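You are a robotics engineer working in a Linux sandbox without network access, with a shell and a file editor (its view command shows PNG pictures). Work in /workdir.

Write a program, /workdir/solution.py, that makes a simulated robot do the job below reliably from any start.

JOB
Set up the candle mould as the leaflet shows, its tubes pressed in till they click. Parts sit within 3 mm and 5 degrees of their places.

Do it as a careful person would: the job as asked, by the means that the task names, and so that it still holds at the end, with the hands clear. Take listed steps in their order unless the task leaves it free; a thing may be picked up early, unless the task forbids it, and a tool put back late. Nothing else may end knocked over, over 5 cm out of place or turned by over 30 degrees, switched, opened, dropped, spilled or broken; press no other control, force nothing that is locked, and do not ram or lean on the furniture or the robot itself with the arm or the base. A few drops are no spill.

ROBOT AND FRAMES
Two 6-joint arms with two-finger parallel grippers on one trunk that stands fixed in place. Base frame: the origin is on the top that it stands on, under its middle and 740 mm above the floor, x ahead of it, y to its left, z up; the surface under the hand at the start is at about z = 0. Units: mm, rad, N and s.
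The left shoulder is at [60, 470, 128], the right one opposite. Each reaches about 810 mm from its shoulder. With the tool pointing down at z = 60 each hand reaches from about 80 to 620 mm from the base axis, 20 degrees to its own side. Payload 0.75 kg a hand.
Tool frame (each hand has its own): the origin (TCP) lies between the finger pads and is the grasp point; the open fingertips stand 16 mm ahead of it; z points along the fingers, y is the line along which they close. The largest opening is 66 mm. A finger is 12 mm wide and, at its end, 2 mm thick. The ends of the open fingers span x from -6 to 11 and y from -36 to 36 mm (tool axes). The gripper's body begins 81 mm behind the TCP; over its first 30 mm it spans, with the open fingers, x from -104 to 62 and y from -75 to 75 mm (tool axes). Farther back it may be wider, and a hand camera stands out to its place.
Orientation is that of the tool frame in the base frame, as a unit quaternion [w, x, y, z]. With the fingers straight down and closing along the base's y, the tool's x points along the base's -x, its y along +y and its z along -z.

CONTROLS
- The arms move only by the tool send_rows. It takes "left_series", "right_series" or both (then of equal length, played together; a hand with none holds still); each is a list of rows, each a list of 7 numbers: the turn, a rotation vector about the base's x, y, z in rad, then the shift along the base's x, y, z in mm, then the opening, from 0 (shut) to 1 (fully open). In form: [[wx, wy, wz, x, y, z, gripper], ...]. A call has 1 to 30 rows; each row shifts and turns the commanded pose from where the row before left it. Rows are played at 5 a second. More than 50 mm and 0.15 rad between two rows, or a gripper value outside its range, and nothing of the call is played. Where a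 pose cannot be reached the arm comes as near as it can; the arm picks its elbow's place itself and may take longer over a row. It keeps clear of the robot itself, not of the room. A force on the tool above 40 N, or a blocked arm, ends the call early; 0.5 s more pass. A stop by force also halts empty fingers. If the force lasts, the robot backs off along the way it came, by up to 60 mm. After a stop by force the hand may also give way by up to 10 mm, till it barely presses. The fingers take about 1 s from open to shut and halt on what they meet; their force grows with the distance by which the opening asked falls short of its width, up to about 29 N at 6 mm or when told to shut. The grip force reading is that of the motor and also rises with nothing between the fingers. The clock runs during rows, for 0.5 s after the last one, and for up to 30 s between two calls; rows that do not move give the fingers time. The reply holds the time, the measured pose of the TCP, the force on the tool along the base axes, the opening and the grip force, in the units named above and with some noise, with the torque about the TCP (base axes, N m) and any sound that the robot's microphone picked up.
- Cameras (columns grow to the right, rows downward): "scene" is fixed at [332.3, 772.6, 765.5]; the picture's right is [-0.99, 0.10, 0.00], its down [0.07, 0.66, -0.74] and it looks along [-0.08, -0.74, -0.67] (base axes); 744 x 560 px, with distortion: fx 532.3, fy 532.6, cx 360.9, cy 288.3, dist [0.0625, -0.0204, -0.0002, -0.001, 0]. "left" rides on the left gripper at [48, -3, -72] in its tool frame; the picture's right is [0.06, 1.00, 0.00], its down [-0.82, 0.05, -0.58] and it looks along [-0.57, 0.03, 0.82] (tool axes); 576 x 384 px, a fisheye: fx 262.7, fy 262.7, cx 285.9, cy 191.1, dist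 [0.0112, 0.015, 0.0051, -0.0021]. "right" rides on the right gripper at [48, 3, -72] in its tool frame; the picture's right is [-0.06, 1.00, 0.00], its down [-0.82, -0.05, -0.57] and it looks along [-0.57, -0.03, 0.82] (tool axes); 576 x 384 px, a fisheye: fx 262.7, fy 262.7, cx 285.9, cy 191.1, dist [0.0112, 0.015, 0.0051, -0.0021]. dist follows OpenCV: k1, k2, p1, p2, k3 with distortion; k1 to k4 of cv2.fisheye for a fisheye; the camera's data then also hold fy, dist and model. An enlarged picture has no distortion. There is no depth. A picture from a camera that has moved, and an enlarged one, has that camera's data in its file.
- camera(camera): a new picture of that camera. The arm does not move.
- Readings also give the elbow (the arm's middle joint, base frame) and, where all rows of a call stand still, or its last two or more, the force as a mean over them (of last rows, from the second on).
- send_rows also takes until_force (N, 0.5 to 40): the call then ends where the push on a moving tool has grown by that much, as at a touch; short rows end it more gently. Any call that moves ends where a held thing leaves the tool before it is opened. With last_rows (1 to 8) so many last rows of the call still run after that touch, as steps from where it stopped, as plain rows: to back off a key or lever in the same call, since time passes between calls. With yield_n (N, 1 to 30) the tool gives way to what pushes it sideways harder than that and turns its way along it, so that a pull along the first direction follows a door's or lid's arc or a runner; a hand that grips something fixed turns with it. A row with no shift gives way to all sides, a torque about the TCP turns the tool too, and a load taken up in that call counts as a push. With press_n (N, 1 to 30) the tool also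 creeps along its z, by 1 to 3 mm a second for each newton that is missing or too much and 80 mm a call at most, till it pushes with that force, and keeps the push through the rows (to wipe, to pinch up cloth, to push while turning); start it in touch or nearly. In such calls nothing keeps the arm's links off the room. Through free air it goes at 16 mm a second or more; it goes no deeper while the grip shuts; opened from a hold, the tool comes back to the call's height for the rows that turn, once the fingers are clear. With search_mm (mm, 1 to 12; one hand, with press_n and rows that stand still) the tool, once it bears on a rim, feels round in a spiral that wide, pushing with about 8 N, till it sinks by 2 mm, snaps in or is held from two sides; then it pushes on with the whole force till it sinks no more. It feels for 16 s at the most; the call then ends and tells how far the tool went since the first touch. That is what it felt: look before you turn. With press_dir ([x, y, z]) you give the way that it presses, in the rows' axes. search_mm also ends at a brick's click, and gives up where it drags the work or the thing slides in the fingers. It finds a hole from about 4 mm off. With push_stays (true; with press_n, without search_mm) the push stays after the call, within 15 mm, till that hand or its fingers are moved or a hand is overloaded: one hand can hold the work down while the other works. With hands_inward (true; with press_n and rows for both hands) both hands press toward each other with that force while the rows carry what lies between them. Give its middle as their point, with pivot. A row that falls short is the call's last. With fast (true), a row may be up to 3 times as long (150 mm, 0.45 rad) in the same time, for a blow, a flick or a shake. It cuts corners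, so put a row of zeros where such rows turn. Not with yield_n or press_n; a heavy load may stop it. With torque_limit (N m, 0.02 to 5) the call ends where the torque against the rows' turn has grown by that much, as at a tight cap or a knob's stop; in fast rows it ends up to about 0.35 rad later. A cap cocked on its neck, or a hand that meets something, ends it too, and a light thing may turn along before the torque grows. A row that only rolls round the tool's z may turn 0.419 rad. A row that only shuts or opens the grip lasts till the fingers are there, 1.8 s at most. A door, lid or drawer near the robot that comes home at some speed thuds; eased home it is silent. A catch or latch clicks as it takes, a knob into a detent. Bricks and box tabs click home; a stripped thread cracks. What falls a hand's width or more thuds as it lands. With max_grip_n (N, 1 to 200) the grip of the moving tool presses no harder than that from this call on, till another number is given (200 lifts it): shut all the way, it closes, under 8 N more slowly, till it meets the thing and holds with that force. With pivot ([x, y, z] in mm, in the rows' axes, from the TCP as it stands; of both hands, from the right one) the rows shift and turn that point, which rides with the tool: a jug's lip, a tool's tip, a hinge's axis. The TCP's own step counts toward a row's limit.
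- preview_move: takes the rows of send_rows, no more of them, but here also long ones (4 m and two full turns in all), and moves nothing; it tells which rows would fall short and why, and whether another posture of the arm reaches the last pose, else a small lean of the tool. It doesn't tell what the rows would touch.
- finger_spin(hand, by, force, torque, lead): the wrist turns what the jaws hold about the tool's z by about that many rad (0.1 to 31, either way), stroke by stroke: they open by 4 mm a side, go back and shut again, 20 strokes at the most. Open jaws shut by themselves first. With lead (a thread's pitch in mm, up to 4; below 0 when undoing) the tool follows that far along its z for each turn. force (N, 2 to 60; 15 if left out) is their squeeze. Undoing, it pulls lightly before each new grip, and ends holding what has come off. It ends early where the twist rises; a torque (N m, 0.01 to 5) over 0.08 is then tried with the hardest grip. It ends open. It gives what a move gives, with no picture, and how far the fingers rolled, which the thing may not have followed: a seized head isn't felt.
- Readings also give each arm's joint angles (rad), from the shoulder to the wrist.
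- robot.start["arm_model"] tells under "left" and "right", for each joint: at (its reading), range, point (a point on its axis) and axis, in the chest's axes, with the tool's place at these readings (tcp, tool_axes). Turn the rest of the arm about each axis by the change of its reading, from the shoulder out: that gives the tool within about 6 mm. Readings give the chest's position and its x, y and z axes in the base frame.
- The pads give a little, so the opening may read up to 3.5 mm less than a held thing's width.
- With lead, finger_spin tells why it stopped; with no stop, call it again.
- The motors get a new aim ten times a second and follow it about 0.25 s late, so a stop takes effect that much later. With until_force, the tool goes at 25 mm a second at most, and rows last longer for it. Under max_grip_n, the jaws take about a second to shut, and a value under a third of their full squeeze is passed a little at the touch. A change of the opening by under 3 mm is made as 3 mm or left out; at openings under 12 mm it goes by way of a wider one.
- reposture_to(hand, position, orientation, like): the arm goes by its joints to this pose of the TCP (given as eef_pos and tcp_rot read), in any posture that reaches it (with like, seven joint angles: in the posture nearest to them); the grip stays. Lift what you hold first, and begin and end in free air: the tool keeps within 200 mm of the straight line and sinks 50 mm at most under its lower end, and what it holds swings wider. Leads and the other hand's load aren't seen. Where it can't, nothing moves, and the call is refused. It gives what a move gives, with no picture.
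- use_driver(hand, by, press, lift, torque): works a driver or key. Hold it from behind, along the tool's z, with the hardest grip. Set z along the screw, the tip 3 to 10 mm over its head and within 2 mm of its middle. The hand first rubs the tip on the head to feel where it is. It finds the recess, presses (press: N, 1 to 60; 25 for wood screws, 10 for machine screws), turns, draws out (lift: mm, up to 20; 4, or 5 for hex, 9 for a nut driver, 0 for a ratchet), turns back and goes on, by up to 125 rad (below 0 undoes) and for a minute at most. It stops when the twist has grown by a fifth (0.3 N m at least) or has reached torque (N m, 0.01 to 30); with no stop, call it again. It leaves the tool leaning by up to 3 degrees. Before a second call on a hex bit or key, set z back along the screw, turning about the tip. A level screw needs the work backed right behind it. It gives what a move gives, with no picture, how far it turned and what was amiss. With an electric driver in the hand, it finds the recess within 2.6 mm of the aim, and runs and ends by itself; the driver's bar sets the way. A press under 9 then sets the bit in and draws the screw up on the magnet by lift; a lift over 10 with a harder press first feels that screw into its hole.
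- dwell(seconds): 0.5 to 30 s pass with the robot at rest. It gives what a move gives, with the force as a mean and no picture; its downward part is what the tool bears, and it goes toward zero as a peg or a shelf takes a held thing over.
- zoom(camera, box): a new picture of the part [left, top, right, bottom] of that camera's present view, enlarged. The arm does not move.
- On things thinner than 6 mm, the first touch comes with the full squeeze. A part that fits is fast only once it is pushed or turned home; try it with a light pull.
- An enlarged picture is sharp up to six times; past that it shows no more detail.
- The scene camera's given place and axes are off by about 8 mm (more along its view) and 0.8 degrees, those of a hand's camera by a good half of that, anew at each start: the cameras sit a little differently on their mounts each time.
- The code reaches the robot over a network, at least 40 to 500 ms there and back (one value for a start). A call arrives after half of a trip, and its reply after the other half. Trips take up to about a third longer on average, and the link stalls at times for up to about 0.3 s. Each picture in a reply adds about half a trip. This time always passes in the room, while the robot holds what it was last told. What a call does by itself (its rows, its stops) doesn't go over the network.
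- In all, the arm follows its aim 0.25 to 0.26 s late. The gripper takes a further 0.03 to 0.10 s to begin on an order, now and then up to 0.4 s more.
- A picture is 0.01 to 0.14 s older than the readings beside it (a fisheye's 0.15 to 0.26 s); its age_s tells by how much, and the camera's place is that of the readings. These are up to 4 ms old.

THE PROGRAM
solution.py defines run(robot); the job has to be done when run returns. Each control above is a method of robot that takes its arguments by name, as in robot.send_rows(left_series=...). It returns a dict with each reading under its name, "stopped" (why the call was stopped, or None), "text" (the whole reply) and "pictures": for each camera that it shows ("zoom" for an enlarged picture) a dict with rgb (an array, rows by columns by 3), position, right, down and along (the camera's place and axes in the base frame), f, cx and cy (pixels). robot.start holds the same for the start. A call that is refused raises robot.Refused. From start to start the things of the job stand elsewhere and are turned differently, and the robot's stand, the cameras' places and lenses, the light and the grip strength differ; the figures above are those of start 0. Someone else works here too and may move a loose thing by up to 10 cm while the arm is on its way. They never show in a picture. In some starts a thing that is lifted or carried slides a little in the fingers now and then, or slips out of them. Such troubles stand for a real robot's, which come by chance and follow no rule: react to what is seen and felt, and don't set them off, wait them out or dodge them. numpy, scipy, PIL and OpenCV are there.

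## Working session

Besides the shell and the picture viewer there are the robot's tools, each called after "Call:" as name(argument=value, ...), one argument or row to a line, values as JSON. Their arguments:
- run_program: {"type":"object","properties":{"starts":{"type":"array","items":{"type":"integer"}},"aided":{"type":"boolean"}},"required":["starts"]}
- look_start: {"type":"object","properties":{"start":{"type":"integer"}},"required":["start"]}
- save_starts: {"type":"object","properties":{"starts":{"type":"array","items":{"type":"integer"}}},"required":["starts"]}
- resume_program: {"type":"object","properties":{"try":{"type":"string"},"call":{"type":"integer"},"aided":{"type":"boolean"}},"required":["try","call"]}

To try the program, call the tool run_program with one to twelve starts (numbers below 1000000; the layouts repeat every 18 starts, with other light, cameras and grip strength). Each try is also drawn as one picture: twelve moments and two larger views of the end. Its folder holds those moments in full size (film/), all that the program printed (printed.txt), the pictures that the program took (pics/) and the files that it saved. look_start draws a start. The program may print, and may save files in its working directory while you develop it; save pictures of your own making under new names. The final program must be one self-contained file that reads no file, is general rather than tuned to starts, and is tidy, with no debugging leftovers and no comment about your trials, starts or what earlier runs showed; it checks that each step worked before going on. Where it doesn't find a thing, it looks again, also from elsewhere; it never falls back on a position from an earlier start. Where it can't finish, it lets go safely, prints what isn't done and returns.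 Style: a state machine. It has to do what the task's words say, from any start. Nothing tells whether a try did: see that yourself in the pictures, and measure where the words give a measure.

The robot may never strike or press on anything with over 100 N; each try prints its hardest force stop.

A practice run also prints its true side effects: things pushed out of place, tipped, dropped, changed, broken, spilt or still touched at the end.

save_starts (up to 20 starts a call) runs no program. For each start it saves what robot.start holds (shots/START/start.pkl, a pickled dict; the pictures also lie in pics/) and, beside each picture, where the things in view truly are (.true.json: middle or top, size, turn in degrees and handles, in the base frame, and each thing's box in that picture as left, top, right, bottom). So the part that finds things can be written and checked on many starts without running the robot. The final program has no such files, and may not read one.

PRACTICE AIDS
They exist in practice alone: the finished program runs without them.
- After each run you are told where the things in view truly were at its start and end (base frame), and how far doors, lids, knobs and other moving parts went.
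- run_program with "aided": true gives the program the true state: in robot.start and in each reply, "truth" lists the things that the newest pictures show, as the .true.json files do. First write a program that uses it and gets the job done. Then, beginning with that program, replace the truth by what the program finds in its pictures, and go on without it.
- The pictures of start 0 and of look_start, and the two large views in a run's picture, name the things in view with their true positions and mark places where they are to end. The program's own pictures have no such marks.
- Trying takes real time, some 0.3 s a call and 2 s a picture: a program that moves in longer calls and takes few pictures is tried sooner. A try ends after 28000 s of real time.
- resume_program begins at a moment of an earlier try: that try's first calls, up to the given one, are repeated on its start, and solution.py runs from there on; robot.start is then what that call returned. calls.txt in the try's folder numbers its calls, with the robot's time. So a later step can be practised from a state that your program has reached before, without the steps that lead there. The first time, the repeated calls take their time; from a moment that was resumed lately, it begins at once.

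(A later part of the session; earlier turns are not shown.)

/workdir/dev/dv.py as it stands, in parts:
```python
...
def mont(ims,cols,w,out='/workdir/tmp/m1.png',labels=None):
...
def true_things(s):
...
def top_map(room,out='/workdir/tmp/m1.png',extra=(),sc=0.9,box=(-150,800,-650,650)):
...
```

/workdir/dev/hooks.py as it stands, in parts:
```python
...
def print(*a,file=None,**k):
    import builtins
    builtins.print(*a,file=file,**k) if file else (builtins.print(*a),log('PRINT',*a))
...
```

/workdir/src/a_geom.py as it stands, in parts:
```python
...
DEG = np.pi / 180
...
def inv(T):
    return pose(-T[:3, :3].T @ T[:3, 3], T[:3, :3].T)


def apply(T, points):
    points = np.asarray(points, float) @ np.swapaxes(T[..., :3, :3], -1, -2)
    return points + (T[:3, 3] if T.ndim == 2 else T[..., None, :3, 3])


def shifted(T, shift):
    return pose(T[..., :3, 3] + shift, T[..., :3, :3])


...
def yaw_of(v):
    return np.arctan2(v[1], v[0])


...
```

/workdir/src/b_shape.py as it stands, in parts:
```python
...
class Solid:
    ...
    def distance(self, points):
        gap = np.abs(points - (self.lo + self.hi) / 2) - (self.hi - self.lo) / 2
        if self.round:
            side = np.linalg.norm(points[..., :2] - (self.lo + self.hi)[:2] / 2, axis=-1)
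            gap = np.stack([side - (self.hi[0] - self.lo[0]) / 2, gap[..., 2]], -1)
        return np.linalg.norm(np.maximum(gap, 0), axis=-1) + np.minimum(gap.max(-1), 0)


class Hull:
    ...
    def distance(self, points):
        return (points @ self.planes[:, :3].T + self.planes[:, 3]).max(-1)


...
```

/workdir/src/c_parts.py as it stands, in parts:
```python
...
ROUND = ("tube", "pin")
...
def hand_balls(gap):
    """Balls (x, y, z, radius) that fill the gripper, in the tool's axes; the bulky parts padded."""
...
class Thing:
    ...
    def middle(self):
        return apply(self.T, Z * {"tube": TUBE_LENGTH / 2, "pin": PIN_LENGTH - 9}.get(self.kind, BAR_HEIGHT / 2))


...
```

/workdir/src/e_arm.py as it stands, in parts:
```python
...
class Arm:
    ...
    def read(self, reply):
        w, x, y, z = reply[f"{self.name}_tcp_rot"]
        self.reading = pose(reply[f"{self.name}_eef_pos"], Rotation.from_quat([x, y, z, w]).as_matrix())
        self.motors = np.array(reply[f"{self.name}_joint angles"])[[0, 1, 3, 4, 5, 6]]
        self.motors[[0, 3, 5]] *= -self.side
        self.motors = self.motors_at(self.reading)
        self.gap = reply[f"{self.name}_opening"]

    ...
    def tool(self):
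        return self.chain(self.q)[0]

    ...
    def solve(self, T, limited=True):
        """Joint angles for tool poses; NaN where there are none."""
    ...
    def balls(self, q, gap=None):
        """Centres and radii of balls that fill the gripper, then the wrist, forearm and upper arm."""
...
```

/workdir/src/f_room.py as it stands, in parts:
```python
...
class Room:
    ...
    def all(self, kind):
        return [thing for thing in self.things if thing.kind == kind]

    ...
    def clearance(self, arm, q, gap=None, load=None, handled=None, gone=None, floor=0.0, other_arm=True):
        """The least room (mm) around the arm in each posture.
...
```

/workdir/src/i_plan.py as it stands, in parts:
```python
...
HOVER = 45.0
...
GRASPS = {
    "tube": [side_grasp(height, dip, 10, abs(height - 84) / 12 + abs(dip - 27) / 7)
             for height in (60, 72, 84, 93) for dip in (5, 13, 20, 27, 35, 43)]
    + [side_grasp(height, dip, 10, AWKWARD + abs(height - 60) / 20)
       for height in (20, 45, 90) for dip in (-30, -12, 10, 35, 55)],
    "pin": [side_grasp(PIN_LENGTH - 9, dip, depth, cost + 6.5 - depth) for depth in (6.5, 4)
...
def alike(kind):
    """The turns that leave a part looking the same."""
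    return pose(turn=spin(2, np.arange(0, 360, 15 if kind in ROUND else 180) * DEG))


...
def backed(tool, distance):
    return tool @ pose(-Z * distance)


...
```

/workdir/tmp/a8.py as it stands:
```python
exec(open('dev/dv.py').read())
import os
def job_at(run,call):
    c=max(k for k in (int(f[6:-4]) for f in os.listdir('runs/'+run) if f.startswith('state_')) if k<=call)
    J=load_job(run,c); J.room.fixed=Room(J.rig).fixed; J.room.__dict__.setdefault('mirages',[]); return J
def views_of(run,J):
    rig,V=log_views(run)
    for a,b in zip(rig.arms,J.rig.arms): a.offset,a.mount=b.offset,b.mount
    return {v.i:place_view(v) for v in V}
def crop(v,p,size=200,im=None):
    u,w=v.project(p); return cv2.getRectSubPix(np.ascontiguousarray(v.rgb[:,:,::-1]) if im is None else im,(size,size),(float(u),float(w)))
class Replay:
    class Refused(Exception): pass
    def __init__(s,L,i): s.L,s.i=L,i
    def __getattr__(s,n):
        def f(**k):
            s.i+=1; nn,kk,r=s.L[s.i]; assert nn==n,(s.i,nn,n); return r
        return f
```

```bash
cd /workdir && cat src/g_find.py; cat dev/dv.py
```

```text
# ------------------------------------------------------------------ finding things by their colours

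# Logarithms of red / green, blue / green and green, less those of the table: middle and spread.
COLOURS = {"table": ((0, 0, -0.05), (0.045, 0.04, 0.45)),
           "grey": ((0.23, 0, -0.15), (0.075, 0.045, 0.6)),
           "brown": ((0.6, -0.37, -0.5), (0.11, 0.16, 0.3)),
           "pale": ((0.41, -0.28, 0.03), (0.055, 0.06, 0.25)),
           "blue": ((-0.08, 0.22, -0.65), (0.14, 0.08, 0.45)),
           "red": ((1.15, -0.11, -0.92), (0.22, 0.09, 0.4)),
           "black": ((0.2, 0, -1.8), (0.15, 0.1, 0.3))}
TABLE_TOP = np.array([(x, y, 0.0) for x in range(-40, 461, 10) for y in range(-520, 521, 10)])

# Things on the table as patches: colour, weight, height, middle (along, across) and size (along, across).
PATTERNS = {
    "base": (("brown", 1, 18, 0, 0, 204, 80),),
    "tube": (("grey", 1.6, 14, 0, 0, 118, 22), ("grey", -1.2, 14, 0, 0, 146, 50)),
    "pan": (("blue", 1.3, 14, 0, 0, 188, 52),),
    "bar": (("brown", 1.6, 14, 0, 0, 178, 14), ("brown", -1.2, 14, 0, 0, 202, 38)),
    "pin": (("red", 0.8, 7, 65, 0, 14, 11), ("grey", 0.7, 7, -12, 0, 120, 5),
            ("grey", -0.7, 7, -12, 0, 120, 23)),
    "tube block": (("pale", 1.5, 18, 0, 0, 178, 48), ("pale", -0.8, 18, 0, 0, 210, 80)),
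    "pin block": (("pale", 1.5, 48, 0, 0, 168, 48), ("pale", -0.8, 48, 0, 0, 200, 80)),
    "leaflet": (("grey", 0.25, 18, 0, -86, 410, 12), ("grey", 0.25, 100, 0, -39, 410, 12),
                ("grey", 0.25, 230, 0, 36, 410, 12), ("table", 0.25, 0, 0, -115, 420, 20))}
# Points of each thing that show its colour from all sides.
MARKS = {kind: (colour, np.array(list(itertools.product(*axes)), float)) for kind, colour, *axes in (
    ("tube", "grey", [0], [0], range(8, 113, 8)), ("pan", "blue", range(-84, 85, 14), (-21, 21), [6]),
    ("bar", "brown", (-82, -72, -45, -30, -15, 15, 30, 45, 72, 82), [0], [9]), ("pin", "red", [0], [0], (137, 141)),
    ("tube block", "pale", (-82, -30, 30, 82), (-16, 16), [20]), ("pin block", "pale", (-76, -30, 30, 76), (-16, 16), [46]),
    ("leaflet", "grey", range(-200, 201, 40), [-89], [13]))}


def pixel_rays(view):
    """The direction of every other pixel, in the base's axes."""
    v, u = np.mgrid[0:view.rgb.shape[0]:2, 0:view.rgb.shape[1]:2] + 0.5
    return (lens_rays(view.lens, np.c_[u.ravel(), v.ravel()]) @ view.T[:3, :3].T).reshape(u.shape + (3,))


def hidden_by(shape, T, eye, rays):
    centre, radius = shape.bounds()
    centre = apply(T, centre) - eye
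    near = rays @ centre > (np.sqrt(centre @ centre - radius ** 2) if centre @ centre > radius ** 2 else -np.inf)
    near[near] = shape.blocks(apply(inv(T), eye + 2000 * rays[near]), apply(inv(T), eye))
    return near


def free_pixels(view):
    """Every other pixel of a hand camera's view: 1 where the robot is not in the way."""
    if view.free is None:
        rays = pixel_rays(view)
        hidden = hidden_by(*view.fingers, view.eye, rays) | (rays @ view.T[:3, 2] < 0.45)
        for centre, radius in zip(*view.other_arm):
            centre = centre - view.eye
            hidden |= rays @ centre > np.sqrt(max(centre @ centre - radius ** 2, 0))
        view.free = 1 - cv2.dilate(hidden.astype(np.uint8), np.ones((5, 5), np.uint8))
    return view.free


def in_sight(view, points, free=None):
    ahead = (points - view.eye) @ view.T[:3, 2] > 10
    return ahead & (sample(free_pixels(view) if free is None else free, view.project(points) / 2 - 0.25) > 0)


def colour_logs(view):
    logs = np.log(cv2.GaussianBlur(view.rgb.astype(np.float32), (0, 0), 0.8) + 8)
    return logs @ np.array([[1, 0, 0], [-1, -1, 1], [0, 1, 0]], np.float32)


def colour_shares(view):
    """For each colour, how likely it is at every pixel."""
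    if view.colours is None:
        logs = colour_logs(view)
        table = sample(logs, view.project(TABLE_TOP[in_sight(view, TABLE_TOP)]))
        if len(table) > 1500:
            view.arm.table_colour = np.median(table[table[:, 0] <= np.percentile(table[:, 0], 60)], 0)
        logs = logs - view.arm.table_colour
        odds = np.array([np.exp(-0.5 * (((logs - middle) / spread) ** 2).sum(2)) / np.prod(spread) ** 0.5
                         for middle, spread in COLOURS.values()], np.float32)
        view.colours = dict(zip(COLOURS, odds / (odds.sum(0) + 0.02)))
    return view.colours


class Chart:
    """The colours of some views, laid onto level planes over the table."""
    CELL = 3.5

    def __init__(self, views, middle=(270, 0), reach=630):
        self.views, self.planes = views, {}
        self.free = [free_pixels(view).copy() for view in views]
        self.rays = [pixel_rays(view) for view in views]
        steps = np.arange(-reach, reach + 1, self.CELL)
        self.cells = np.array(middle[:2]) + np.stack(np.meshgrid(steps, steps), -1)
        self.allowed = np.ones(self.cells.shape[:2], bool)
        self.sights = {}

    def leave_out(self, scenery):
        """Don't count the pixels that show these things."""
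        for view, free, rays in zip(self.views, self.free, self.rays):
            for shape, T in scenery:
                free[cv2.dilate(np.uint8(hidden_by(shape, T, view.eye, rays)), None) > 0] = 0
        if scenery:
            self.planes, self.sights = {}, {}

    def plane(self, colour, z):
        if z not in self.sights:
            points = np.dstack([self.cells, np.full(self.cells.shape[:2], z)])
            self.sights[z] = [(view.project(points).astype(np.float32),
                               (np.maximum(unit(view.eye - points)[..., 2], 0) ** 4).astype(np.float32))
                              for view in self.views]
        if (colour, z) not in self.planes:
            total, weights = 0, 1e-4
            for view, free, (pixels, steep) in zip(self.views, self.free, self.sights[z]):
                weight = steep * sample(free, pixels / 2 - 0.25)
                total, weights = total + weight * sample(colour_shares(view)[colour], pixels), weights + weight
            self.planes[colour, z] = total / weights
        return self.planes[colour, z]

    def votes(self, colour, points):
        """For rows of points: in how many of the views each has a colour."""
        total = 0
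        for view, free in zip(self.views, self.free):
            pixels = view.project(points)
            total = total + sample(free, pixels / 2 - 0.25) * sample(colour_shares(view)[colour], pixels)
        return total

    def table_outline(self):
        table = cv2.erode((self.plane("table", 0) > 0.6).astype(np.uint8), np.ones((7, 7), np.uint8))
        _, labels, stats, _ = cv2.connectedComponentsWithStats(table)
        points = self.cells[(stats[labels, cv2.CC_STAT_AREA] > 1500) & (table > 0)]
        return ConvexHull(points).equations

    def peaks(self, score, count, least, apart):
        """The best cells of a score, as (score, row, column)."""
        score, found = np.float32(score * self.allowed), []
        while len(found) < count and score.max() > least:
            i, j = np.unravel_index(score.argmax(), score.shape)
            found.append((score[i, j], i, j))
            cv2.circle(score, (int(j), int(i)), int(apart / self.CELL), 0, -1)
        return found

    def matches(self, kind, count, least=0.45):
        """The likeliest places of a pattern, as (score, pose on the table)."""
        size = len(self.cells)
        side = int(1.42 * size) | 1
        best, yaws = np.zeros((size, size), np.float32), np.zeros((size, size))
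        lopsided = any(patch[3] or patch[4] for patch in PATTERNS[kind])
        for degrees in range(0, 360 if lopsided else 180, 3 if kind in ("pin", "tube") else 6):
            level = cv2.getRotationMatrix2D(((size - 1) / 2, (size - 1) / 2), degrees, 1)
            level[:, 2] += (side - size) / 2
            score = 0
            for colour, weight, z, along, across, *patch in PATTERNS[kind]:
                offset = np.array([[0, 0, along], [0, 0, across]]) / self.CELL
                turned = cv2.warpAffine(self.plane(colour, z), level - offset, (side, side))
                score = score + weight * cv2.blur(turned, tuple(int(p / self.CELL) | 1 for p in patch))
            score = cv2.warpAffine(score, level, (size, size), flags=cv2.INTER_LINEAR | cv2.WARP_INVERSE_MAP)
            best, yaws = np.maximum(best, score), np.where(score > best, degrees * DEG, yaws)
        return [(s, flat_pose(*self.cells[i, j], yaws[i, j])) for s, i, j in self.peaks(best, count, least, 24)]

    def ring(self, colour, z, inner, outer):
        """The share of a colour in a ring around each cell."""
        radii = np.hypot(*np.mgrid[-6:7, -6:7]) * self.CELL
        mask = np.float32((radii >= inner) & (radii < outer))
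        return cv2.filter2D(self.plane(colour, z), -1, mask / mask.sum())

    def standing(self, kind, count):
        """The likeliest places of an upright pin, by its head, or tube, by its bore and flange."""
        if kind == "pin":
            heads = [1.2 * self.ring("red", z, 0, 5.5) - 0.8 * self.ring("red", z, 0, 17.6) for z in (141, 148)]
            found = self.peaks(np.min(heads, 0), count, 0.35, 30)
        else:
            mouths = self.ring("black", TUBE_LENGTH, 0, 5.5) * self.ring("grey", FLANGE_TOP + 2, 10.5, 16)
            found = self.peaks(np.sqrt(np.abs(mouths)), count, 0.55, 30)
        return [(score, flat_pose(*self.cells[i, j], 0)) for score, i, j in found]


def agreement(views, thing, scenery=(), colour=None):
    """How much of the thing has its own colour, or another, in the views that show its place."""
    colour, points, shares = colour or MARKS[thing.kind][0], apply(thing.T, MARKS[thing.kind][1]), []
    for view in views:
        seen = in_sight(view, points) & (unit(view.eye - points)[:, 2] > 0.5)
        for shape, T in scenery:
            seen[seen] = ~shape.blocks(apply(inv(T), points[seen]), apply(inv(T), view.eye))
        if seen.mean() > 0.5:
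            shares.append(sample(colour_shares(view)[colour], view.project(points[seen])).mean())
    return np.mean(shares) if shares else 0.0


def table_ways(T, middle, shift, turn, height=1.0):
    return np.vstack([slides(X * shift, Y * shift, Z * height), turns(T, middle, Z * turn * DEG)])


def guesses(chart, room, kind, count):
    """Poses that a thing of this kind may have, the likeliest first."""
    for block in room.all("pin block") if kind == "pin" else ():
        yield from (shifted(T, Z * PIN_IN_BLOCK) for _, T in chart.standing(kind, count + 3)
                    if block.shape.distance(apply(inv(block.T), T[:3, 3])) < 3)
    found = [(score, T @ RESTS[kind][0]) for score, T in chart.matches(kind, 3 * count + 1)]
    if kind == "tube":
        found += chart.standing(kind, count + 2)
    yield from (T for _, T in sorted(found, key=lambda guess: -guess[0]))


def sharpened(views, thing, scenery):
    """The thing's pose by its edges in the view that shows it best."""
    points = apply(thing.T, thing.shape.points[::4])
    view = max(views, key=lambda v: in_sight(v, points).mean() ** 2 * unit(v.eye - thing.middle)[2]
               / np.linalg.norm(v.eye - thing.middle))
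    ways = table_ways(thing.T, thing.middle, *((20, 3, 2) if thing.kind == "leaflet" else (3.5, 3, 1)))
    fit = fit_shape([(view, [view.fingers, *scenery])], thing.shape, thing.T, ways, 3)
    return fit.T if fit.good(0.65, 25) else thing.T


def find_things(chart, room, wanted):
    """Add to the room what the chart shows of the things wanted (kind: how many)."""
    chart.allowed = room.over_table(chart.cells)
    chart.leave_out(room.fixed + room.scenery())
    for kind, count in wanted.items():
        found = []
        for T in guesses(chart, room, kind, count) if count > 0 else ():
            thing = Thing(kind, T)
            if not room.over_table(thing.middle) or room.overlaps(thing) or room.is_mirage(thing):
                continue
            if agreement(chart.views, thing, room.scenery()) > 0.5:
                if kind != "tube":
                    thing.T = sharpened(chart.views, thing, room.scenery())
                found.append(thing)
                room.things.append(thing)
            if len(found) == count:
                break
        chart.leave_out([(thing.shape, thing.T) for thing in found])


def slanted_guesses(chart, room, kind, avoid=(), count=1000):
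    """Poses at all slants in which two or more views agree on a part's colour, the likeliest first."""
    (colour, marks), random = MARKS[kind], room.random
    chart.leave_out(room.fixed + [(thing.shape, thing.T) for thing in room.things
                                  if thing.kind == "leaflet" or PATTERNS[thing.kind][0][0] == colour])
    for view, free, rays in zip(chart.views, chart.free, chart.rays):
        free *= room.over_table(view.eye - rays * view.eye[2] / np.minimum(rays[..., 2:], -1e-3))
    layers = (np.insert(chart.cells, 2, z, 2) for z in range(5, 190, 5))
    spots = np.vstack([layer[chart.votes(colour, layer) > 1.3] for layer in layers])
    for point in avoid:
        spots = spots[np.linalg.norm(spots - point, axis=1) > 60]
    if not len(spots):
        return []

    def merit(T):
        lowest = apply(T, PART_BALLS[kind][:, :3])[..., 2].min(1)
        return chart.votes(colour, apply(T, marks)).mean(1) + np.minimum(lowest, 0)

    many = 30 * count
    slants = spin(2, random.uniform(0, 2 * np.pi, many)) @ spin(1, random.normal(0, 0.45, many))
    T = pose(turn=slants @ spin(0, random.normal(0, 0.4, many))) @ random.choice(RESTS[kind], many)
    T = shifted(T, random.choice(spots, many) - apply(T, random.choice(marks, many)[:, None])[:, 0])
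    T, centre = T[np.argsort(-merit(T))[:count]], pose(marks.mean(0))
    for size in np.geomspace(1, 0.15, 25):
        turn = Rotation.from_rotvec(random.normal(0, 0.1 * size, (count, 3))).as_matrix()
        other = T @ centre @ pose(random.normal(0, 6 * size, (count, 3)), turn) @ inv(centre)
        T = np.where((merit(other) > merit(T))[:, None, None], other, T)
    merits = merit(T)
    return [T[k] for k in np.argsort(-merits) if merits[k] > max(0.7 * merits.max(), 1.1)]


def best_slant(views, room, kind, guesses):
    """The fit of the guess that best matches the edges in all the views."""
    shape, sights = SHAPES[kind], [(view, [view.fingers, *room.scenery()]) for view in views]
    guesses = [T for T in guesses if not room.overlaps(Thing(kind, T))]
    guesses.sort(key=lambda T: -sum(rough_match(view, shape, T, others, 8) for view, others in sights))
    fits = []
    while guesses and len(fits) < 16:
        T = guesses[0]
        ways = np.vstack([slides(*3 * np.eye(3)), turns(T, Thing(kind, T).middle, *3 * DEG * np.eye(3))])
        fits.append(fit_shape(sights, shape, T, ways, 3))
        guesses = [other for other in guesses if strays(kind, T, other) > 8]
    return max(fits, key=lambda fit: fit.evidence, default=Fit(None))
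import sys,pickle,glob,time; sys.path.insert(0,'/workdir/dev')
for f in sorted(glob.glob('/workdir/src/[a-y]_*.py')): exec(compile(open(f).read(),f,'exec'))
import kin0
np.set_printoptions(precision=2,suppress=True,linewidth=160)
def draw(view,items,scale=1.0,others=()):
    im=cv2.resize(view.rgb[:,:,::-1],None,fx=scale,fy=scale,interpolation=cv2.INTER_CUBIC).copy()
    for i,(sh,T) in enumerate(items):
        o=Outline(view,sh,T,[x for j,x in enumerate(items) if j!=i]+list(others))
        if not len(o.pixels): continue
        w,g=view.edges_across(o.pixels,o.normals,4); hit=((np.abs(w)<1.5)&(g>0.3)).any(1)
        for p,h in zip(o.pixels,hit):
            p=(p+0.5)*scale-0.5
            cv2.circle(im,(int(p[0]*8+.5),int(p[1]*8+.5)),8,(0,255,0) if h else (255,0,255),-1,cv2.LINE_AA,3)
    return im
def mont(ims,cols,w,out='/workdir/tmp/m1.png',labels=None):
    o=[]
    for i,im in enumerate(ims):
        im=cv2.resize(im,(w,int(im.shape[0]*w/im.shape[1])),interpolation=cv2.INTER_AREA if w<im.shape[1] else cv2.INTER_CUBIC)
        if labels: cv2.putText(im,str(labels[i]),(4,14),0,0.45,(0,255,255),1)
        o.append(im)
    H=max(i.shape[0] for i in o); o=[np.vstack([i,np.zeros((H-i.shape[0],w,3),np.uint8)]) for i in o]
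    while len(o)%cols: o.append(o[0]*0)
    cv2.imwrite(out,np.vstack([np.hstack(o[i:i+cols]) for i in range(0,len(o),cols)]))
def shots(run):
    out=[]; last=None
    for i,(n,k,d) in enumerate(pickle.load(open(f'/workdir/runs/{run}/log.pkl','rb'))):
        if 'left_eef_pos' in d: last=d
        if n in('zoom','camera'): out.append(dict(i=i,kind=n,cam=k['camera'],pic=list(d['pictures'].values())[0],read=last,args=k))
    return out
def readT(r,h): return pose(r[h+'_eef_pos'],kin0.q2R(r[h+'_tcp_rot']))
from scipy.spatial import cKDTree
def fit_geom(fn,g,free,items,ways_fn,blurs=(6,4,3,2,1.5,1.1,1,1),verbose=True):
    "items: list of [view,T,others]; g: dict"
    g=dict(g)
    for blur in blurs:
        sh=fn(g); H=np.eye(len(free))*0.3; b=np.zeros(len(free)); keep=[]
        pert=[fn({**g,k:g[k]+1e-4}) for k in free]
        for it in items:
            v,T,oth=it; o=Outline(v,sh,T,oth)
            if len(o.pixels)<12: continue
            eye=apply(inv(T),v.eye); P=apply(T,sh.outline(eye)[0]); idx=cKDTree(P).query(o.points)[1]
            Jg=[]
            for p in pert:
                Q=apply(T,p.outline(eye)[0])
                Jg.append(((v.project(Q[idx])-o.pixels)*o.normals).sum(1)/1e-4 if len(Q)==len(P) else np.zeros(len(idx)))
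            Jg=np.array(Jg).T; ways=ways_fn(v,T); Jp=o.across@ways.T
            wh,we=v.edges_across(o.pixels,o.normals,int(2.5*blur+3)); be=we*np.exp(-wh**2/(2*blur**2)); shr=be/(be.sum(1,keepdims=True)+.12)
            w=shr.sum(1); r=(shr*wh).sum(1)
            A=np.linalg.inv(Jp.T@(Jp*w[:,None])+np.eye(len(ways))); Bm=Jp.T@(Jg*w[:,None]); c=Jp.T@r
            H+=Jg.T@(Jg*w[:,None])-Bm.T@A@Bm; b+=Jg.T@r-Bm.T@A@c; keep.append((it,A,Bm,c,ways))
        d=np.linalg.solve(H,b)
        for k,x in zip(free,d): g[k]+=x
        for it,A,Bm,c,ways in keep: it[1]=twisted(it[1],(A@(c-Bm@d))@ways)
    if verbose: print({k:round(float(x),2) for k,x in g.items()})
    return g
def camways(v,T,a=3,s=8): return np.vstack([turns(T,v.eye,X*a*DEG,Y*a*DEG,Z*a*DEG),slides(X*s,Y*s,Z*s)])
from rec import *
import cam0
def log_views(run):
    "rig and hand views of a logged run"
    L=load_log(run)
    class F: start=L[0][2]
    rig=Rig(F); out=[]
    for i,(n,k,r) in enumerate(L):
        if 'left_eef_pos' in r:
            for a in rig.arms: a.read(r)
        if n in('camera','zoom') and k['camera']!='scene':
            class G:
                camera=zoom=staticmethod(lambda **k: r)
            rig.robot=G; a=rig.arms[k['camera']=='right']
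            v=rig.view(a,None if n=='camera' else np.zeros((2,3))); v.i=i; v.kind=n; out.append(v)
    return rig,out
WANT={'leaflet':1,'pin block':1,'pin':3,'tube block':1,'pan':1,'bar':1,'tube':3}
def calibrated(run,fresh=False):
    import os
    rig,V=log_views(run); room=Room(rig)
    F=[v for v in V if v.kind=='camera']; Zs=[v for v in V if v.kind=='zoom']
    cf=rundir(run)+'/cal2.pkl'
    if os.path.exists(cf) and not fresh:
        d=pickle.load(open(cf,'rb')); room.things=[Thing(k,T) for k,T in d[2]]; room.table=d[3]
        for a,(o,m) in zip(rig.arms,d[:2]): a.offset,a.mount=o,m
    else:
        cal=Calibration(rig.arms); t=[time.time()]
        for a in rig.arms:
            v=[z for z in Zs if z.arm is a][0]; Zs.remove(v); cal.see_fingers(v)
        base=cal.base=Thing('base',Chart([place_view(F[0])]).matches('base',1)[0][1]); room.things.append(base)
        for v in Zs: cal.see_base(place_view(v))
        t.append(time.time())
        c=Chart([place_view(v) for v in F]); room.table=c.table_outline(); find_things(c,room,{k:n for k,n in WANT.items() if k!='tube'}); t.append(time.time())
        cal.see_landmarks(F,room); t.append(time.time())
        find_things(Chart([place_view(v) for v in F]),room,{'tube':3}); t.append(time.time()); print(np.diff(t).round(1),len(cal.bearings),end=' ')
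        pickle.dump([(a.offset,a.mount) for a in rig.arms]+[[(t.kind,t.T) for t in room.things],room.table],open(cf,'wb'))
    return rig,[place_view(v) for v in F],room
NAMES={'mould tube':'tube','pouring pan':'pan','wick bar':'bar','wick pin':'pin'}
def true_things(s):
    out=[]
    for t in cam0.truth(s%18):
        k=NAMES.get(t['name'],t['name']); x,y,z=t['centre']; a=t['yaw']*DEG
        if k=='tube': T=flat_pose(x,y,0) if t['tilt']<45 else flat_pose(x,y,a-np.pi/2)@pose((-60,0,12.95),rot(Y*88.23*DEG))
        elif k=='pin': T=flat_pose(x,y,0,5.5)
        else: T=flat_pose(x,y,a)
        if not any(o.kind==k and np.linalg.norm(o.T[:3,3]-T[:3,3])<3 for o in out): out.append(Thing(k,T))
    return out
def load_fit(run,n,L=None):
    d=pickle.load(open(f'{rundir(run)}/fits/{n}.pkl','rb')); L=L or load_log(run)
    pic=[p for nn,k,r in L[:d['call']+1] for p in r['pictures'].values()][-1]
    v=View(pic,d['cam']); v.tool=d['tool']; v.gap=d['gap']; v.fingers=(finger_shape(v.gap),v.tool)
    d['others']=[(v.fingers[0] if k=='fingers' else SHAPES[k],T) for k,T in d['others']]; d['view']=v; d['shape']=SHAPES.get(d['kind'])
    return d
class _U(pickle.Unpickler):
    def persistent_load(s,n): return globals()[n]
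def load_job(run,call):
    return _U(open(f'{rundir(run)}/state_{call}.pkl','rb')).load()
def top_map(room,out='/workdir/tmp/m1.png',extra=(),sc=0.9,box=(-150,800,-650,650)):
    im=np.full((int((box[1]-box[0])*sc),int((box[3]-box[2])*sc),3),255,np.uint8)
    px=lambda p:(int((box[3]-p[1])*sc),int((box[1]-p[0])*sc))
    for t in room.things:
        for p in apply(t.T,t.shape.points): cv2.circle(im,px(p),1,{'tube':(90,90,90),'pan':(200,60,0),'bar':(0,90,160),'pin':(0,0,255)}.get(t.kind,(0,160,200)),-1)
    for c,r in extra: cv2.circle(im,px(c),int(r*sc),(0,150,0),1)
    for p,r in (((0,0),50),((60,470),108),((60,-470),108)): cv2.circle(im,px(p),int(r*sc),(0,0,0),1)
    if out: cv2.imwrite(out,im)
    return im
```

```bash
cd /workdir && cat > tmp/c1.py <<'E'
exec(open('tmp/a8.py').read())
run='034_start127'
J=job_at(run,201); R=J.room
for t in R.things: print(t.kind,t.middle.round(1),round(yaw_of(t.T[:3,2 if t.kind in ROUND and not t.upright else 0])/DEG,1),t.slot)
print([ (t.kind,t.middle.round(1)) for t in true_things(127)])
im=top_map(R,None,sc=2.5,box=(0,330,-520,-120))
ims=[im]+[cv2.imread(f'runs/{run}/fits/{n}.jpg') for n in (55,56,25,26,27,28,29,30,31,33,43)]
mont(ims,4,400,labels=['map',55,56,25,26,27,28,29,30,31,33,43])
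E
python3 tmp/c1.py
```

```text
base [189.9  -0.4   8.8] 89.4 None
leaflet [-189.7  117.6   11.9] 90.6 None
pin block [  97.6 -249.1   10.4] 89.5 None
pin [  94.  -307.9  144.5] 0.0 None
pin [  95.8 -187.9  144.5] -0.0 None
pin [  95.2 -248.4  144.5] 0.0 None
tube block [ 217.4 -270.3    8.5] 89.4 None
pan [330.8 227.4   8.1] -2.3 None
bar [146.3 138.2   8.8] 14.6 None
tube [189.2 -60.4  80. ] 134.4 -60.0
tube [ 162.  -308.1   16.3] -83.1 None
tube [190.5  59.6  80. ] 119.2 60.0
[('pan', array([328. , 230. ,   8.8])), ('bar', array([145. , 138. ,   8.8])), ('pin', array([  99. , -309. ,  144.5])), ('pin', array([  99. , -249. ,  144.5])), ('tube', array([ 164. , -308. ,   14.8])), ('tube', array([ 267. , -430. ,   14.8])), ('tube', array([ -34. , -180. ,   14.8])), ('tube block', array([ 220. , -270. ,    8.8])), ('pin block', array([ 100. , -250. ,    8.8]))]
```

View /workdir/tmp/m1.png

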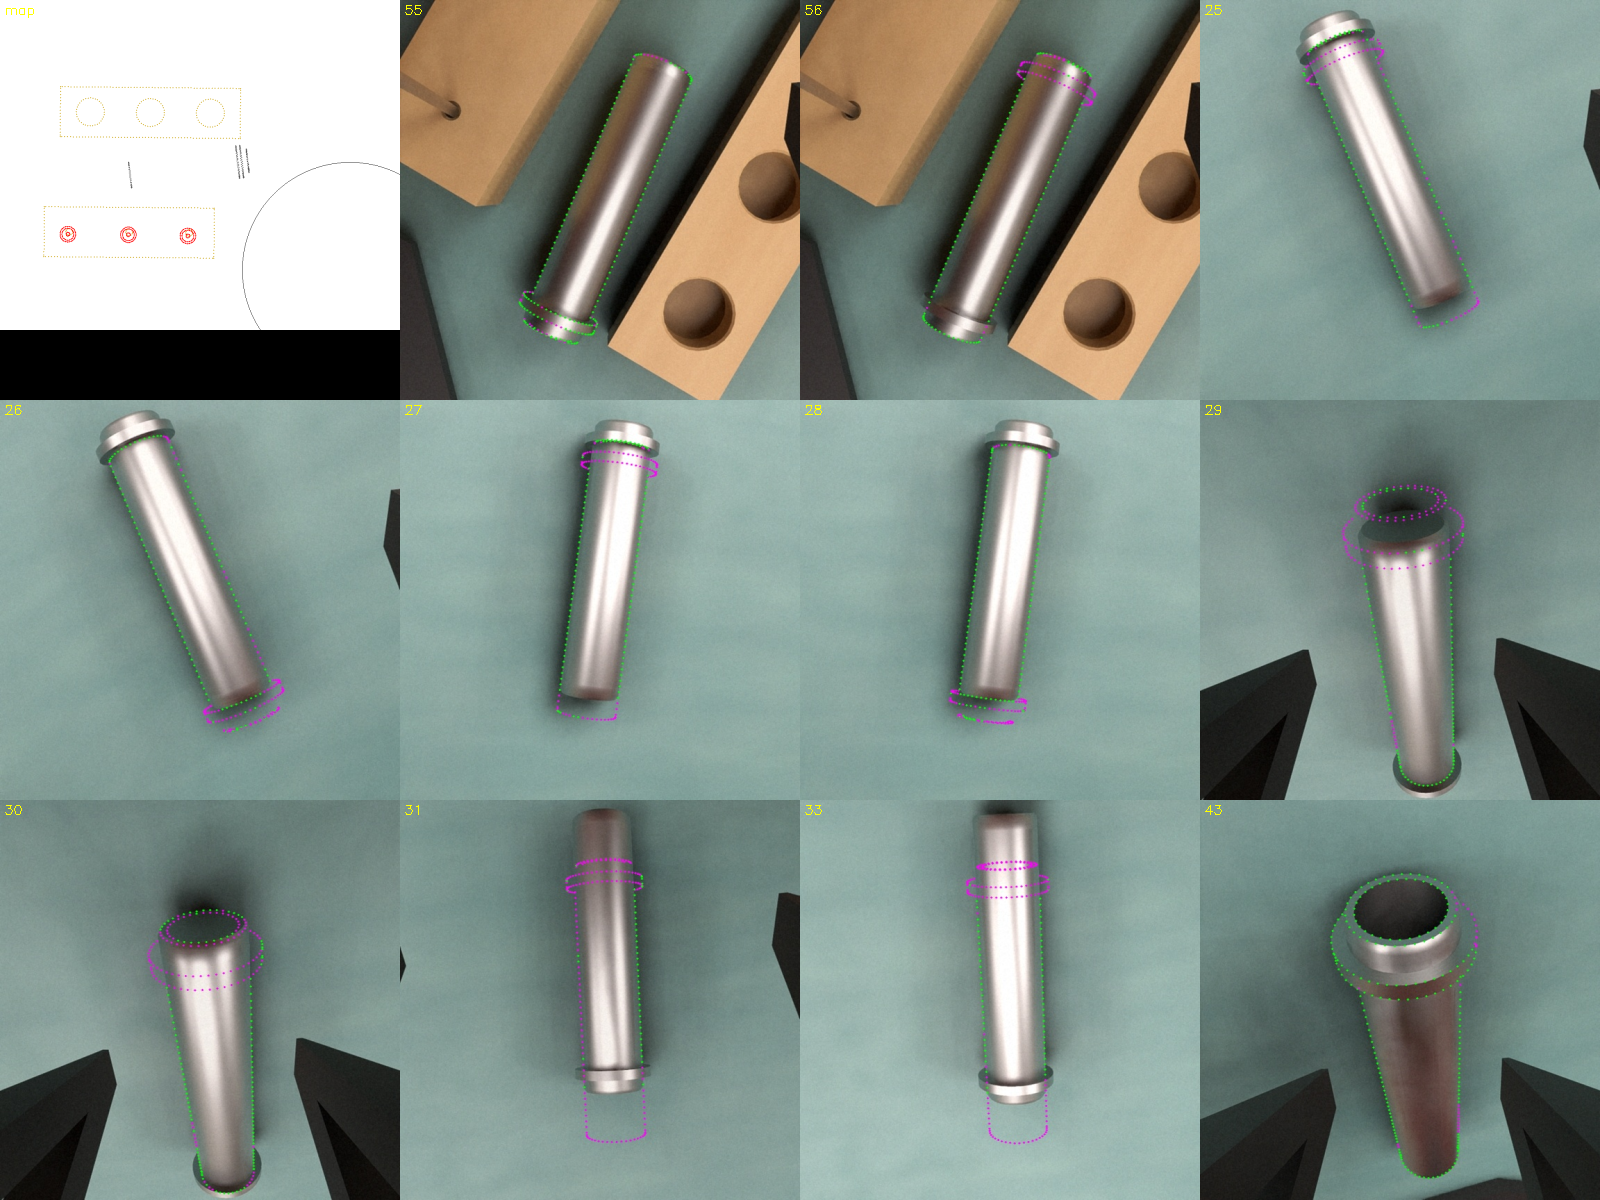

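```bash
cd /workdir && cat > tmp/c2.py <<'E'
exec(open('tmp/a8.py').read())
def analyse(J,label):
    R=J.room; P=J.planner
    tube=[t for t in R.all('tube') if t.slot is None and abs(t.middle[0]-162)<10][0]
    arm=J.rig.arms[1]; out=[]
    for g in GRASPS['tube']:
        at=tube.T@alike('tube')@g.tool
        tracks=np.stack([backed(at,HOVER),backed(at,HOVER/2),at,shifted(at,Z*20),shifted(at,Z*40)],-3)
        q=arm.solve(tracks)
        for gap in (32.9,37.9):
            room=R.clearance(arm,q,gap,other_arm=False,handled=tube)
            k=room.min(-1).argmax()
            out.append((room[k].min(),gap,g,k,room[k],q[k]))
    out.sort(key=lambda o:-o[0]); print(label,tube.middle.round(1),[(t.kind,t.middle[:2].round(1)) for t in R.things if t.kind in('pin block','tube block')])
    for r,gap,g,k,room,q in out[:6]:
        c,rad=arm.balls(q,gap); who=[]
        for name,(sh,T) in [('mast',R.fixed[0]),('foot',R.fixed[2])]+[(t.kind,(t.shape,t.T)) for t in R.things if t is not tube]:
            d=sh.distance(apply(inv(T),c[:,:-5]))-rad[:-5]
            if d.min()<8: who.append((name,round(d.min(),1),np.unravel_index(d.argmin(),d.shape)[1].item()))
        print(round(r,1),gap,g.tool[:3,3].round(),round(g.cost,1),k,room.round(1),who)
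analyse(job_at('034_start127',201),'127')
analyse(job_at('032_start109',120),'109')
print(len(hand_balls(30)))
E
python3 tmp/c2.py
```

```text
127 [ 162.  -308.1   16.3] [('pin block', array([  97.6, -249.1])), ('tube block', array([ 217.4, -270.3]))]
1.4 32.9 [-6. -0. 18.] 14.0 23 [16.8 10.8  1.4  6.9  7.6] [('pin block', np.float64(6.5), 23), ('pin', np.float64(6.9), 43), ('tube block', np.float64(2.0), 7)]
1.1 32.9 [-6. -0. 70.] 3.0 0 [9.7 6.4 2.2 3.  1.1] [('foot', np.float64(3.8), 43), ('pin block', np.float64(2.2), 26), ('pin', np.float64(1.1), 36), ('tube block', np.float64(2.9), 5)]
0.5 32.9 [-6. -0. 81.] 3.1 0 [3.  2.6 1.5 2.3 0.5] [('foot', np.float64(4.3), 43), ('pin block', np.float64(2.4), 25), ('pin', np.float64(0.5), 36), ('tube block', np.float64(1.5), 5)]
0.2 32.9 [-5. -0. 41.] 12.8 23 [7.6 3.8 0.2 2.4 2.5] [('pin block', np.float64(5.6), 25), ('pin', np.float64(2.4), 36), ('tube block', np.float64(0.2), 7)]
0.2 37.9 [-6. -0. 70.] 3.0 0 [9.7 6.4 0.2 3.  1.1] [('foot', np.float64(3.8), 43), ('pin block', np.float64(0.2), 26), ('pin', np.float64(1.1), 36), ('tube block', np.float64(0.4), 5)]
0.0 32.9 [-6. -0. 59.] 3.0 0 [9.5 6.1 0.6 2.9 0. ] [('foot', np.float64(4.9), 43), ('pin block', np.float64(0.6), 26), ('pin', np.float64(0.0), 36), ('tube block', np.float64(3.8), 7)]
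109 [ 162.7 -309.8   15.3] [('pin block', array([  98.5, -250.4])), ('tube block', array([ 218.1, -271.8]))]
1.6 32.9 [-6. -0. 70.] 3.0 0 [12.3  7.1  1.6  5.9  3.8] [('foot', np.float64(2.2), 43), ('pin block', np.float64(1.6), 26), ('pin', np.float64(3.8), 36), ('tube block', np.float64(2.8), 5)]
1.3 32.9 [-6. -0. 81.] 3.1 0 [5.6 5.5 1.3 5.2 3.2] [('foot', np.float64(2.7), 43), ('pin block', np.float64(1.6), 25), ('pin', np.float64(3.2), 36), ('tube block', np.float64(1.3), 5)]
0.1 32.9 [-6. -0. 59.] 3.0 0 [7.7 4.3 0.1 5.8 2.7] [('foot', np.float64(3.3), 43), ('pin block', np.float64(0.1), 26), ('pin', np.float64(2.7), 36), ('tube block', np.float64(2.9), 7)]
-0.4 32.9 [-5. -0. 41.] 12.8 23 [ 7.7  4.3 -0.4  3.2  3. ] [('pin block', np.float64(4.9), 25), ('pin', np.float64(3.0), 36), ('tube block', np.float64(-0.4), 7)]
-0.5 37.9 [-6. -0. 70.] 3.0 0 [12.3  7.1 -0.5  5.9  3.8] [('foot', np.float64(2.2), 43), ('pin block', np.float64(-0.5), 26), ('pin', np.float64(3.8), 36), ('tube block', np.float64(0.3), 5)]
-0.7 32.9 [-6. -0. 18.] 14.0 23 [19.1 10.3 -0.7  8.8  9.2] [('pin block', np.float64(6.3), 23), ('tube block', np.float64(1.9), 7)]
50
```

```bash
cd /workdir && cat tmp/b11.py; cat dev/sub.py; cat src/d_view.py | sed -n 120,233p
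```

```text
exec(open('tmp/mc.py').read())
for lay,run in RUNS.items():
    c=min(int(f[6:-4]) for f in os.listdir('runs/'+run) if f.startswith('state_'))
    J=job_at(run,c); R=J.room; P=J.planner
    R.things=[t for t in R.things if t.kind not in('tube',)]+[t for t in true_things(lay) if t.kind=='tube']
    if lay==10: R.things=[t for t in R.things if t.kind!='leaflet']+[t for t in true_things(10) if t.kind=='leaflet']
    out=[]
    for t in R.all('tube'):
        cs=[]
        for T in ways_to_lie(t)[:2-t.upright]:
            t.T=T; cs.append(round(min([999]+[p.cost for p in P.plans(t,SLOTS)])))
        out.append(cs)
    for kd,slots in ORDER:
        if kd!='tube': out.append([round(min([999]+[p.cost for p in P.plans(t,slots)])) for t in R.all(kd)])
        for t,s in zip(R.all(kd),slots): t.T,t.slot=P.seat(kd,s),s
    print(lay,out,flush=True)
def sub(f,a,b):
    f='/workdir/'+f; s=open(f).read(); assert s.count(a)==1,(f,a,s.count(a)); open(f,'w').write(s.replace(a,b))
def between(f,a,b,new):
    "replace from the start of a up to (not including) b"
    f='/workdir/'+f; s=open(f).read(); assert s.count(a)==1,(f,a,s.count(a)); i=s.index(a); j=s.index(b,i+1) if b else len(s); open(f,'w').write(s[:i]+new+s[j:])
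@dataclass
class Fit:
    T: np.ndarray
    score: float = 0.0      # the share of the visible outline that lies on edges
    count: int = 0          # outline points in view
    merit: float = -np.inf
    cov: np.ndarray = None  # of the twist

    @property
    def evidence(self):
        """Grows with the edges that it explains, and shrinks with those that it claims in vain."""
        return self.count * max(self.merit - 0.2, -1)

    def good(self, score=0.6, count=40):
        return self.score >= score and self.count >= count


class Outline:
    """The visible edge points of a shape in one view, and how they move with its pose."""

    def __init__(self, view, shape, T, others=()):
        points, tangents = shape.outline(apply(inv(T), view.eye))
        keep = view.shows(apply(T, points))
        points, tangents = points[keep], tangents[keep] @ T[:3, :3].T
        points = apply(T, points)
        for other, place in ((shape, T), *others):
            back = inv(place)
            keep = ~other.blocks(apply(back, points), apply(back, view.eye))
            points, tangents = points[keep], tangents[keep]
        keep = np.abs((unit(points - view.eye) * tangents).sum(1)) < 0.995
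        self.view, self.points, tangents = view, points[keep], tangents[keep]
        self.pixels = view.project(self.points)
        self.normals = unit(view.project(self.points + 0.1 * tangents) - self.pixels)[:, ::-1] * (1, -1)
        arms = self.points - T[:3, 3]
        moves = [np.cross(axis, arms) for axis in (X, Y, Z)] + [X, Y, Z]
        steps = [1e-4] * 3 + [1e-2] * 3
        self.motion = np.stack([(view.project(self.points + move * h) - self.pixels) / h
                                for move, h in zip(moves, steps)], -1)
        self.across = np.einsum("ni,nik->nk", self.normals, self.motion)


def search_starts(outline, ways, wanted):
    """Try a grid over the ways that the pose may be off; give the best distinct matches."""
    pick = np.linspace(0, len(outline.pixels) - 1, min(len(outline.pixels), 160)).astype(int)
    motion = outline.motion[pick] @ ways.T
    _, spread, axes = np.linalg.svd(motion.reshape(-1, len(ways)), full_matrices=False)
    spread = spread / np.sqrt(len(pick))
    step = 3.0
    while np.prod(2 * np.round(2.6 * spread / step) + 1) > 16000:
        step *= 1.12
    halves = np.round(2.6 * spread / step).astype(int)
    grid = np.stack(np.meshgrid(*[np.arange(-n, n + 1) for n in halves], indexing="ij"), -1)
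    grid = grid.reshape(-1, len(spread))
    guesses = (grid * step / np.maximum(spread, 1e-6)) @ axes
    keep = (guesses ** 2).sum(1) < 3.3 ** 2
    grid, guesses = grid[keep], guesses[keep]
    chamfer = outline.view.chamfer
    uv = outline.pixels[pick] + (guesses @ motion.reshape(-1, len(ways)).T).reshape(len(guesses), -1, 2)
    uv = np.clip(uv + 0.5, 0, np.array(chamfer.shape[:0:-1]) - 1).astype(np.int32)
    facing = np.round(yaw_of(outline.normals[pick].T) / np.pi * View.BINS).astype(int) % View.BINS
    near = np.maximum(1 - chamfer[facing, uv[..., 1], uv[..., 0]] / (1.3 * step + 1), 0)
    merit = near.mean(1) - 0.004 * (guesses ** 2).sum(1)
    starts = []
    while len(starts) < wanted and merit.max() > 0.1:
        best = merit.argmax()
        starts.append(guesses[best])
        merit[np.abs(grid - grid[best]).max(1) <= 1] = 0
    return starts, step


def rough_match(view, shape, T, others, blur=14.0):
    """How much nearer the outline lies to edges of its direction than to those across it."""
    outline = Outline(view, shape, T, others)
    u, v = (outline.pixels + 0.5).astype(int).T
    facing = np.round(yaw_of(outline.normals.T) / np.pi * View.BINS).astype(int)
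    along, across = (np.exp(-view.chamfer[k % View.BINS, v, u] / blur) for k in (facing, facing + View.BINS // 2))
    return (along - 0.5 * across).sum() / (len(u) + 60)


def refine(views, shape, T0, ways, z, blur):
    """Pull the outline onto the edges. views: pairs of a view and what else stands in it."""
    for blur in (blur, max(1.6, blur / 2), 1.1, 0.9):
        T = twisted(T0, z @ ways)
        outlines = [Outline(view, shape, T, others) for view, others in views]
        outlines = [o for o in outlines if len(o.pixels)]
        if sum(len(o.pixels) for o in outlines) < 12:
            return Fit(T)
        found = [o.view.edges_across(o.pixels, o.normals, int(2.5 * blur + 3)) for o in outlines]
        where, weight = (np.vstack(part) for part in zip(*found))
        J = np.vstack([o.across for o in outlines]) @ ways.T
        step = np.zeros(len(ways))
        for width in np.geomspace(blur, max(0.9, blur / 2), 5):
            off = where - (J @ step)[:, None]
            belief = weight * np.exp(-off ** 2 / (2 * width ** 2))
            share = belief / (belief.sum(1, keepdims=True) + 0.12)
            trust = 0.35 / width ** 2
            info = J.T @ (J * (trust * share.sum(1))[:, None]) + np.eye(len(ways))
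            step += np.linalg.solve(info, trust * J.T @ (share * off).sum(1) - z - step)
        z = z + step
    off = np.abs(where - (J @ step)[:, None])
    hits = ((off < 1.5) & (weight > 0.3)).any(1)
    merit = (weight * np.exp(-off ** 2 / 3)).max(1).sum() / (len(hits) + 25) - 0.003 * z @ z
    return Fit(twisted(T0, z @ ways), hits.mean(), len(hits), merit, ways.T @ np.linalg.inv(info) @ ways)


def fit_shape(views, shape, T0, ways, tries=4):
    """The pose near T0 at which the shape's outline best matches the views."""
    outline = max((Outline(view, shape, T0, others) for view, others in views),
                  key=lambda o: len(o.pixels))
    if len(outline.pixels) < 12:
        return Fit(T0)
    starts, step = search_starts(outline, ways, tries)
    fits = [refine(views, shape, T0, ways, z, max(2.5, 0.9 * step)) for z in starts]
    return max(fits, key=lambda fit: fit.merit, default=Fit(T0))
```

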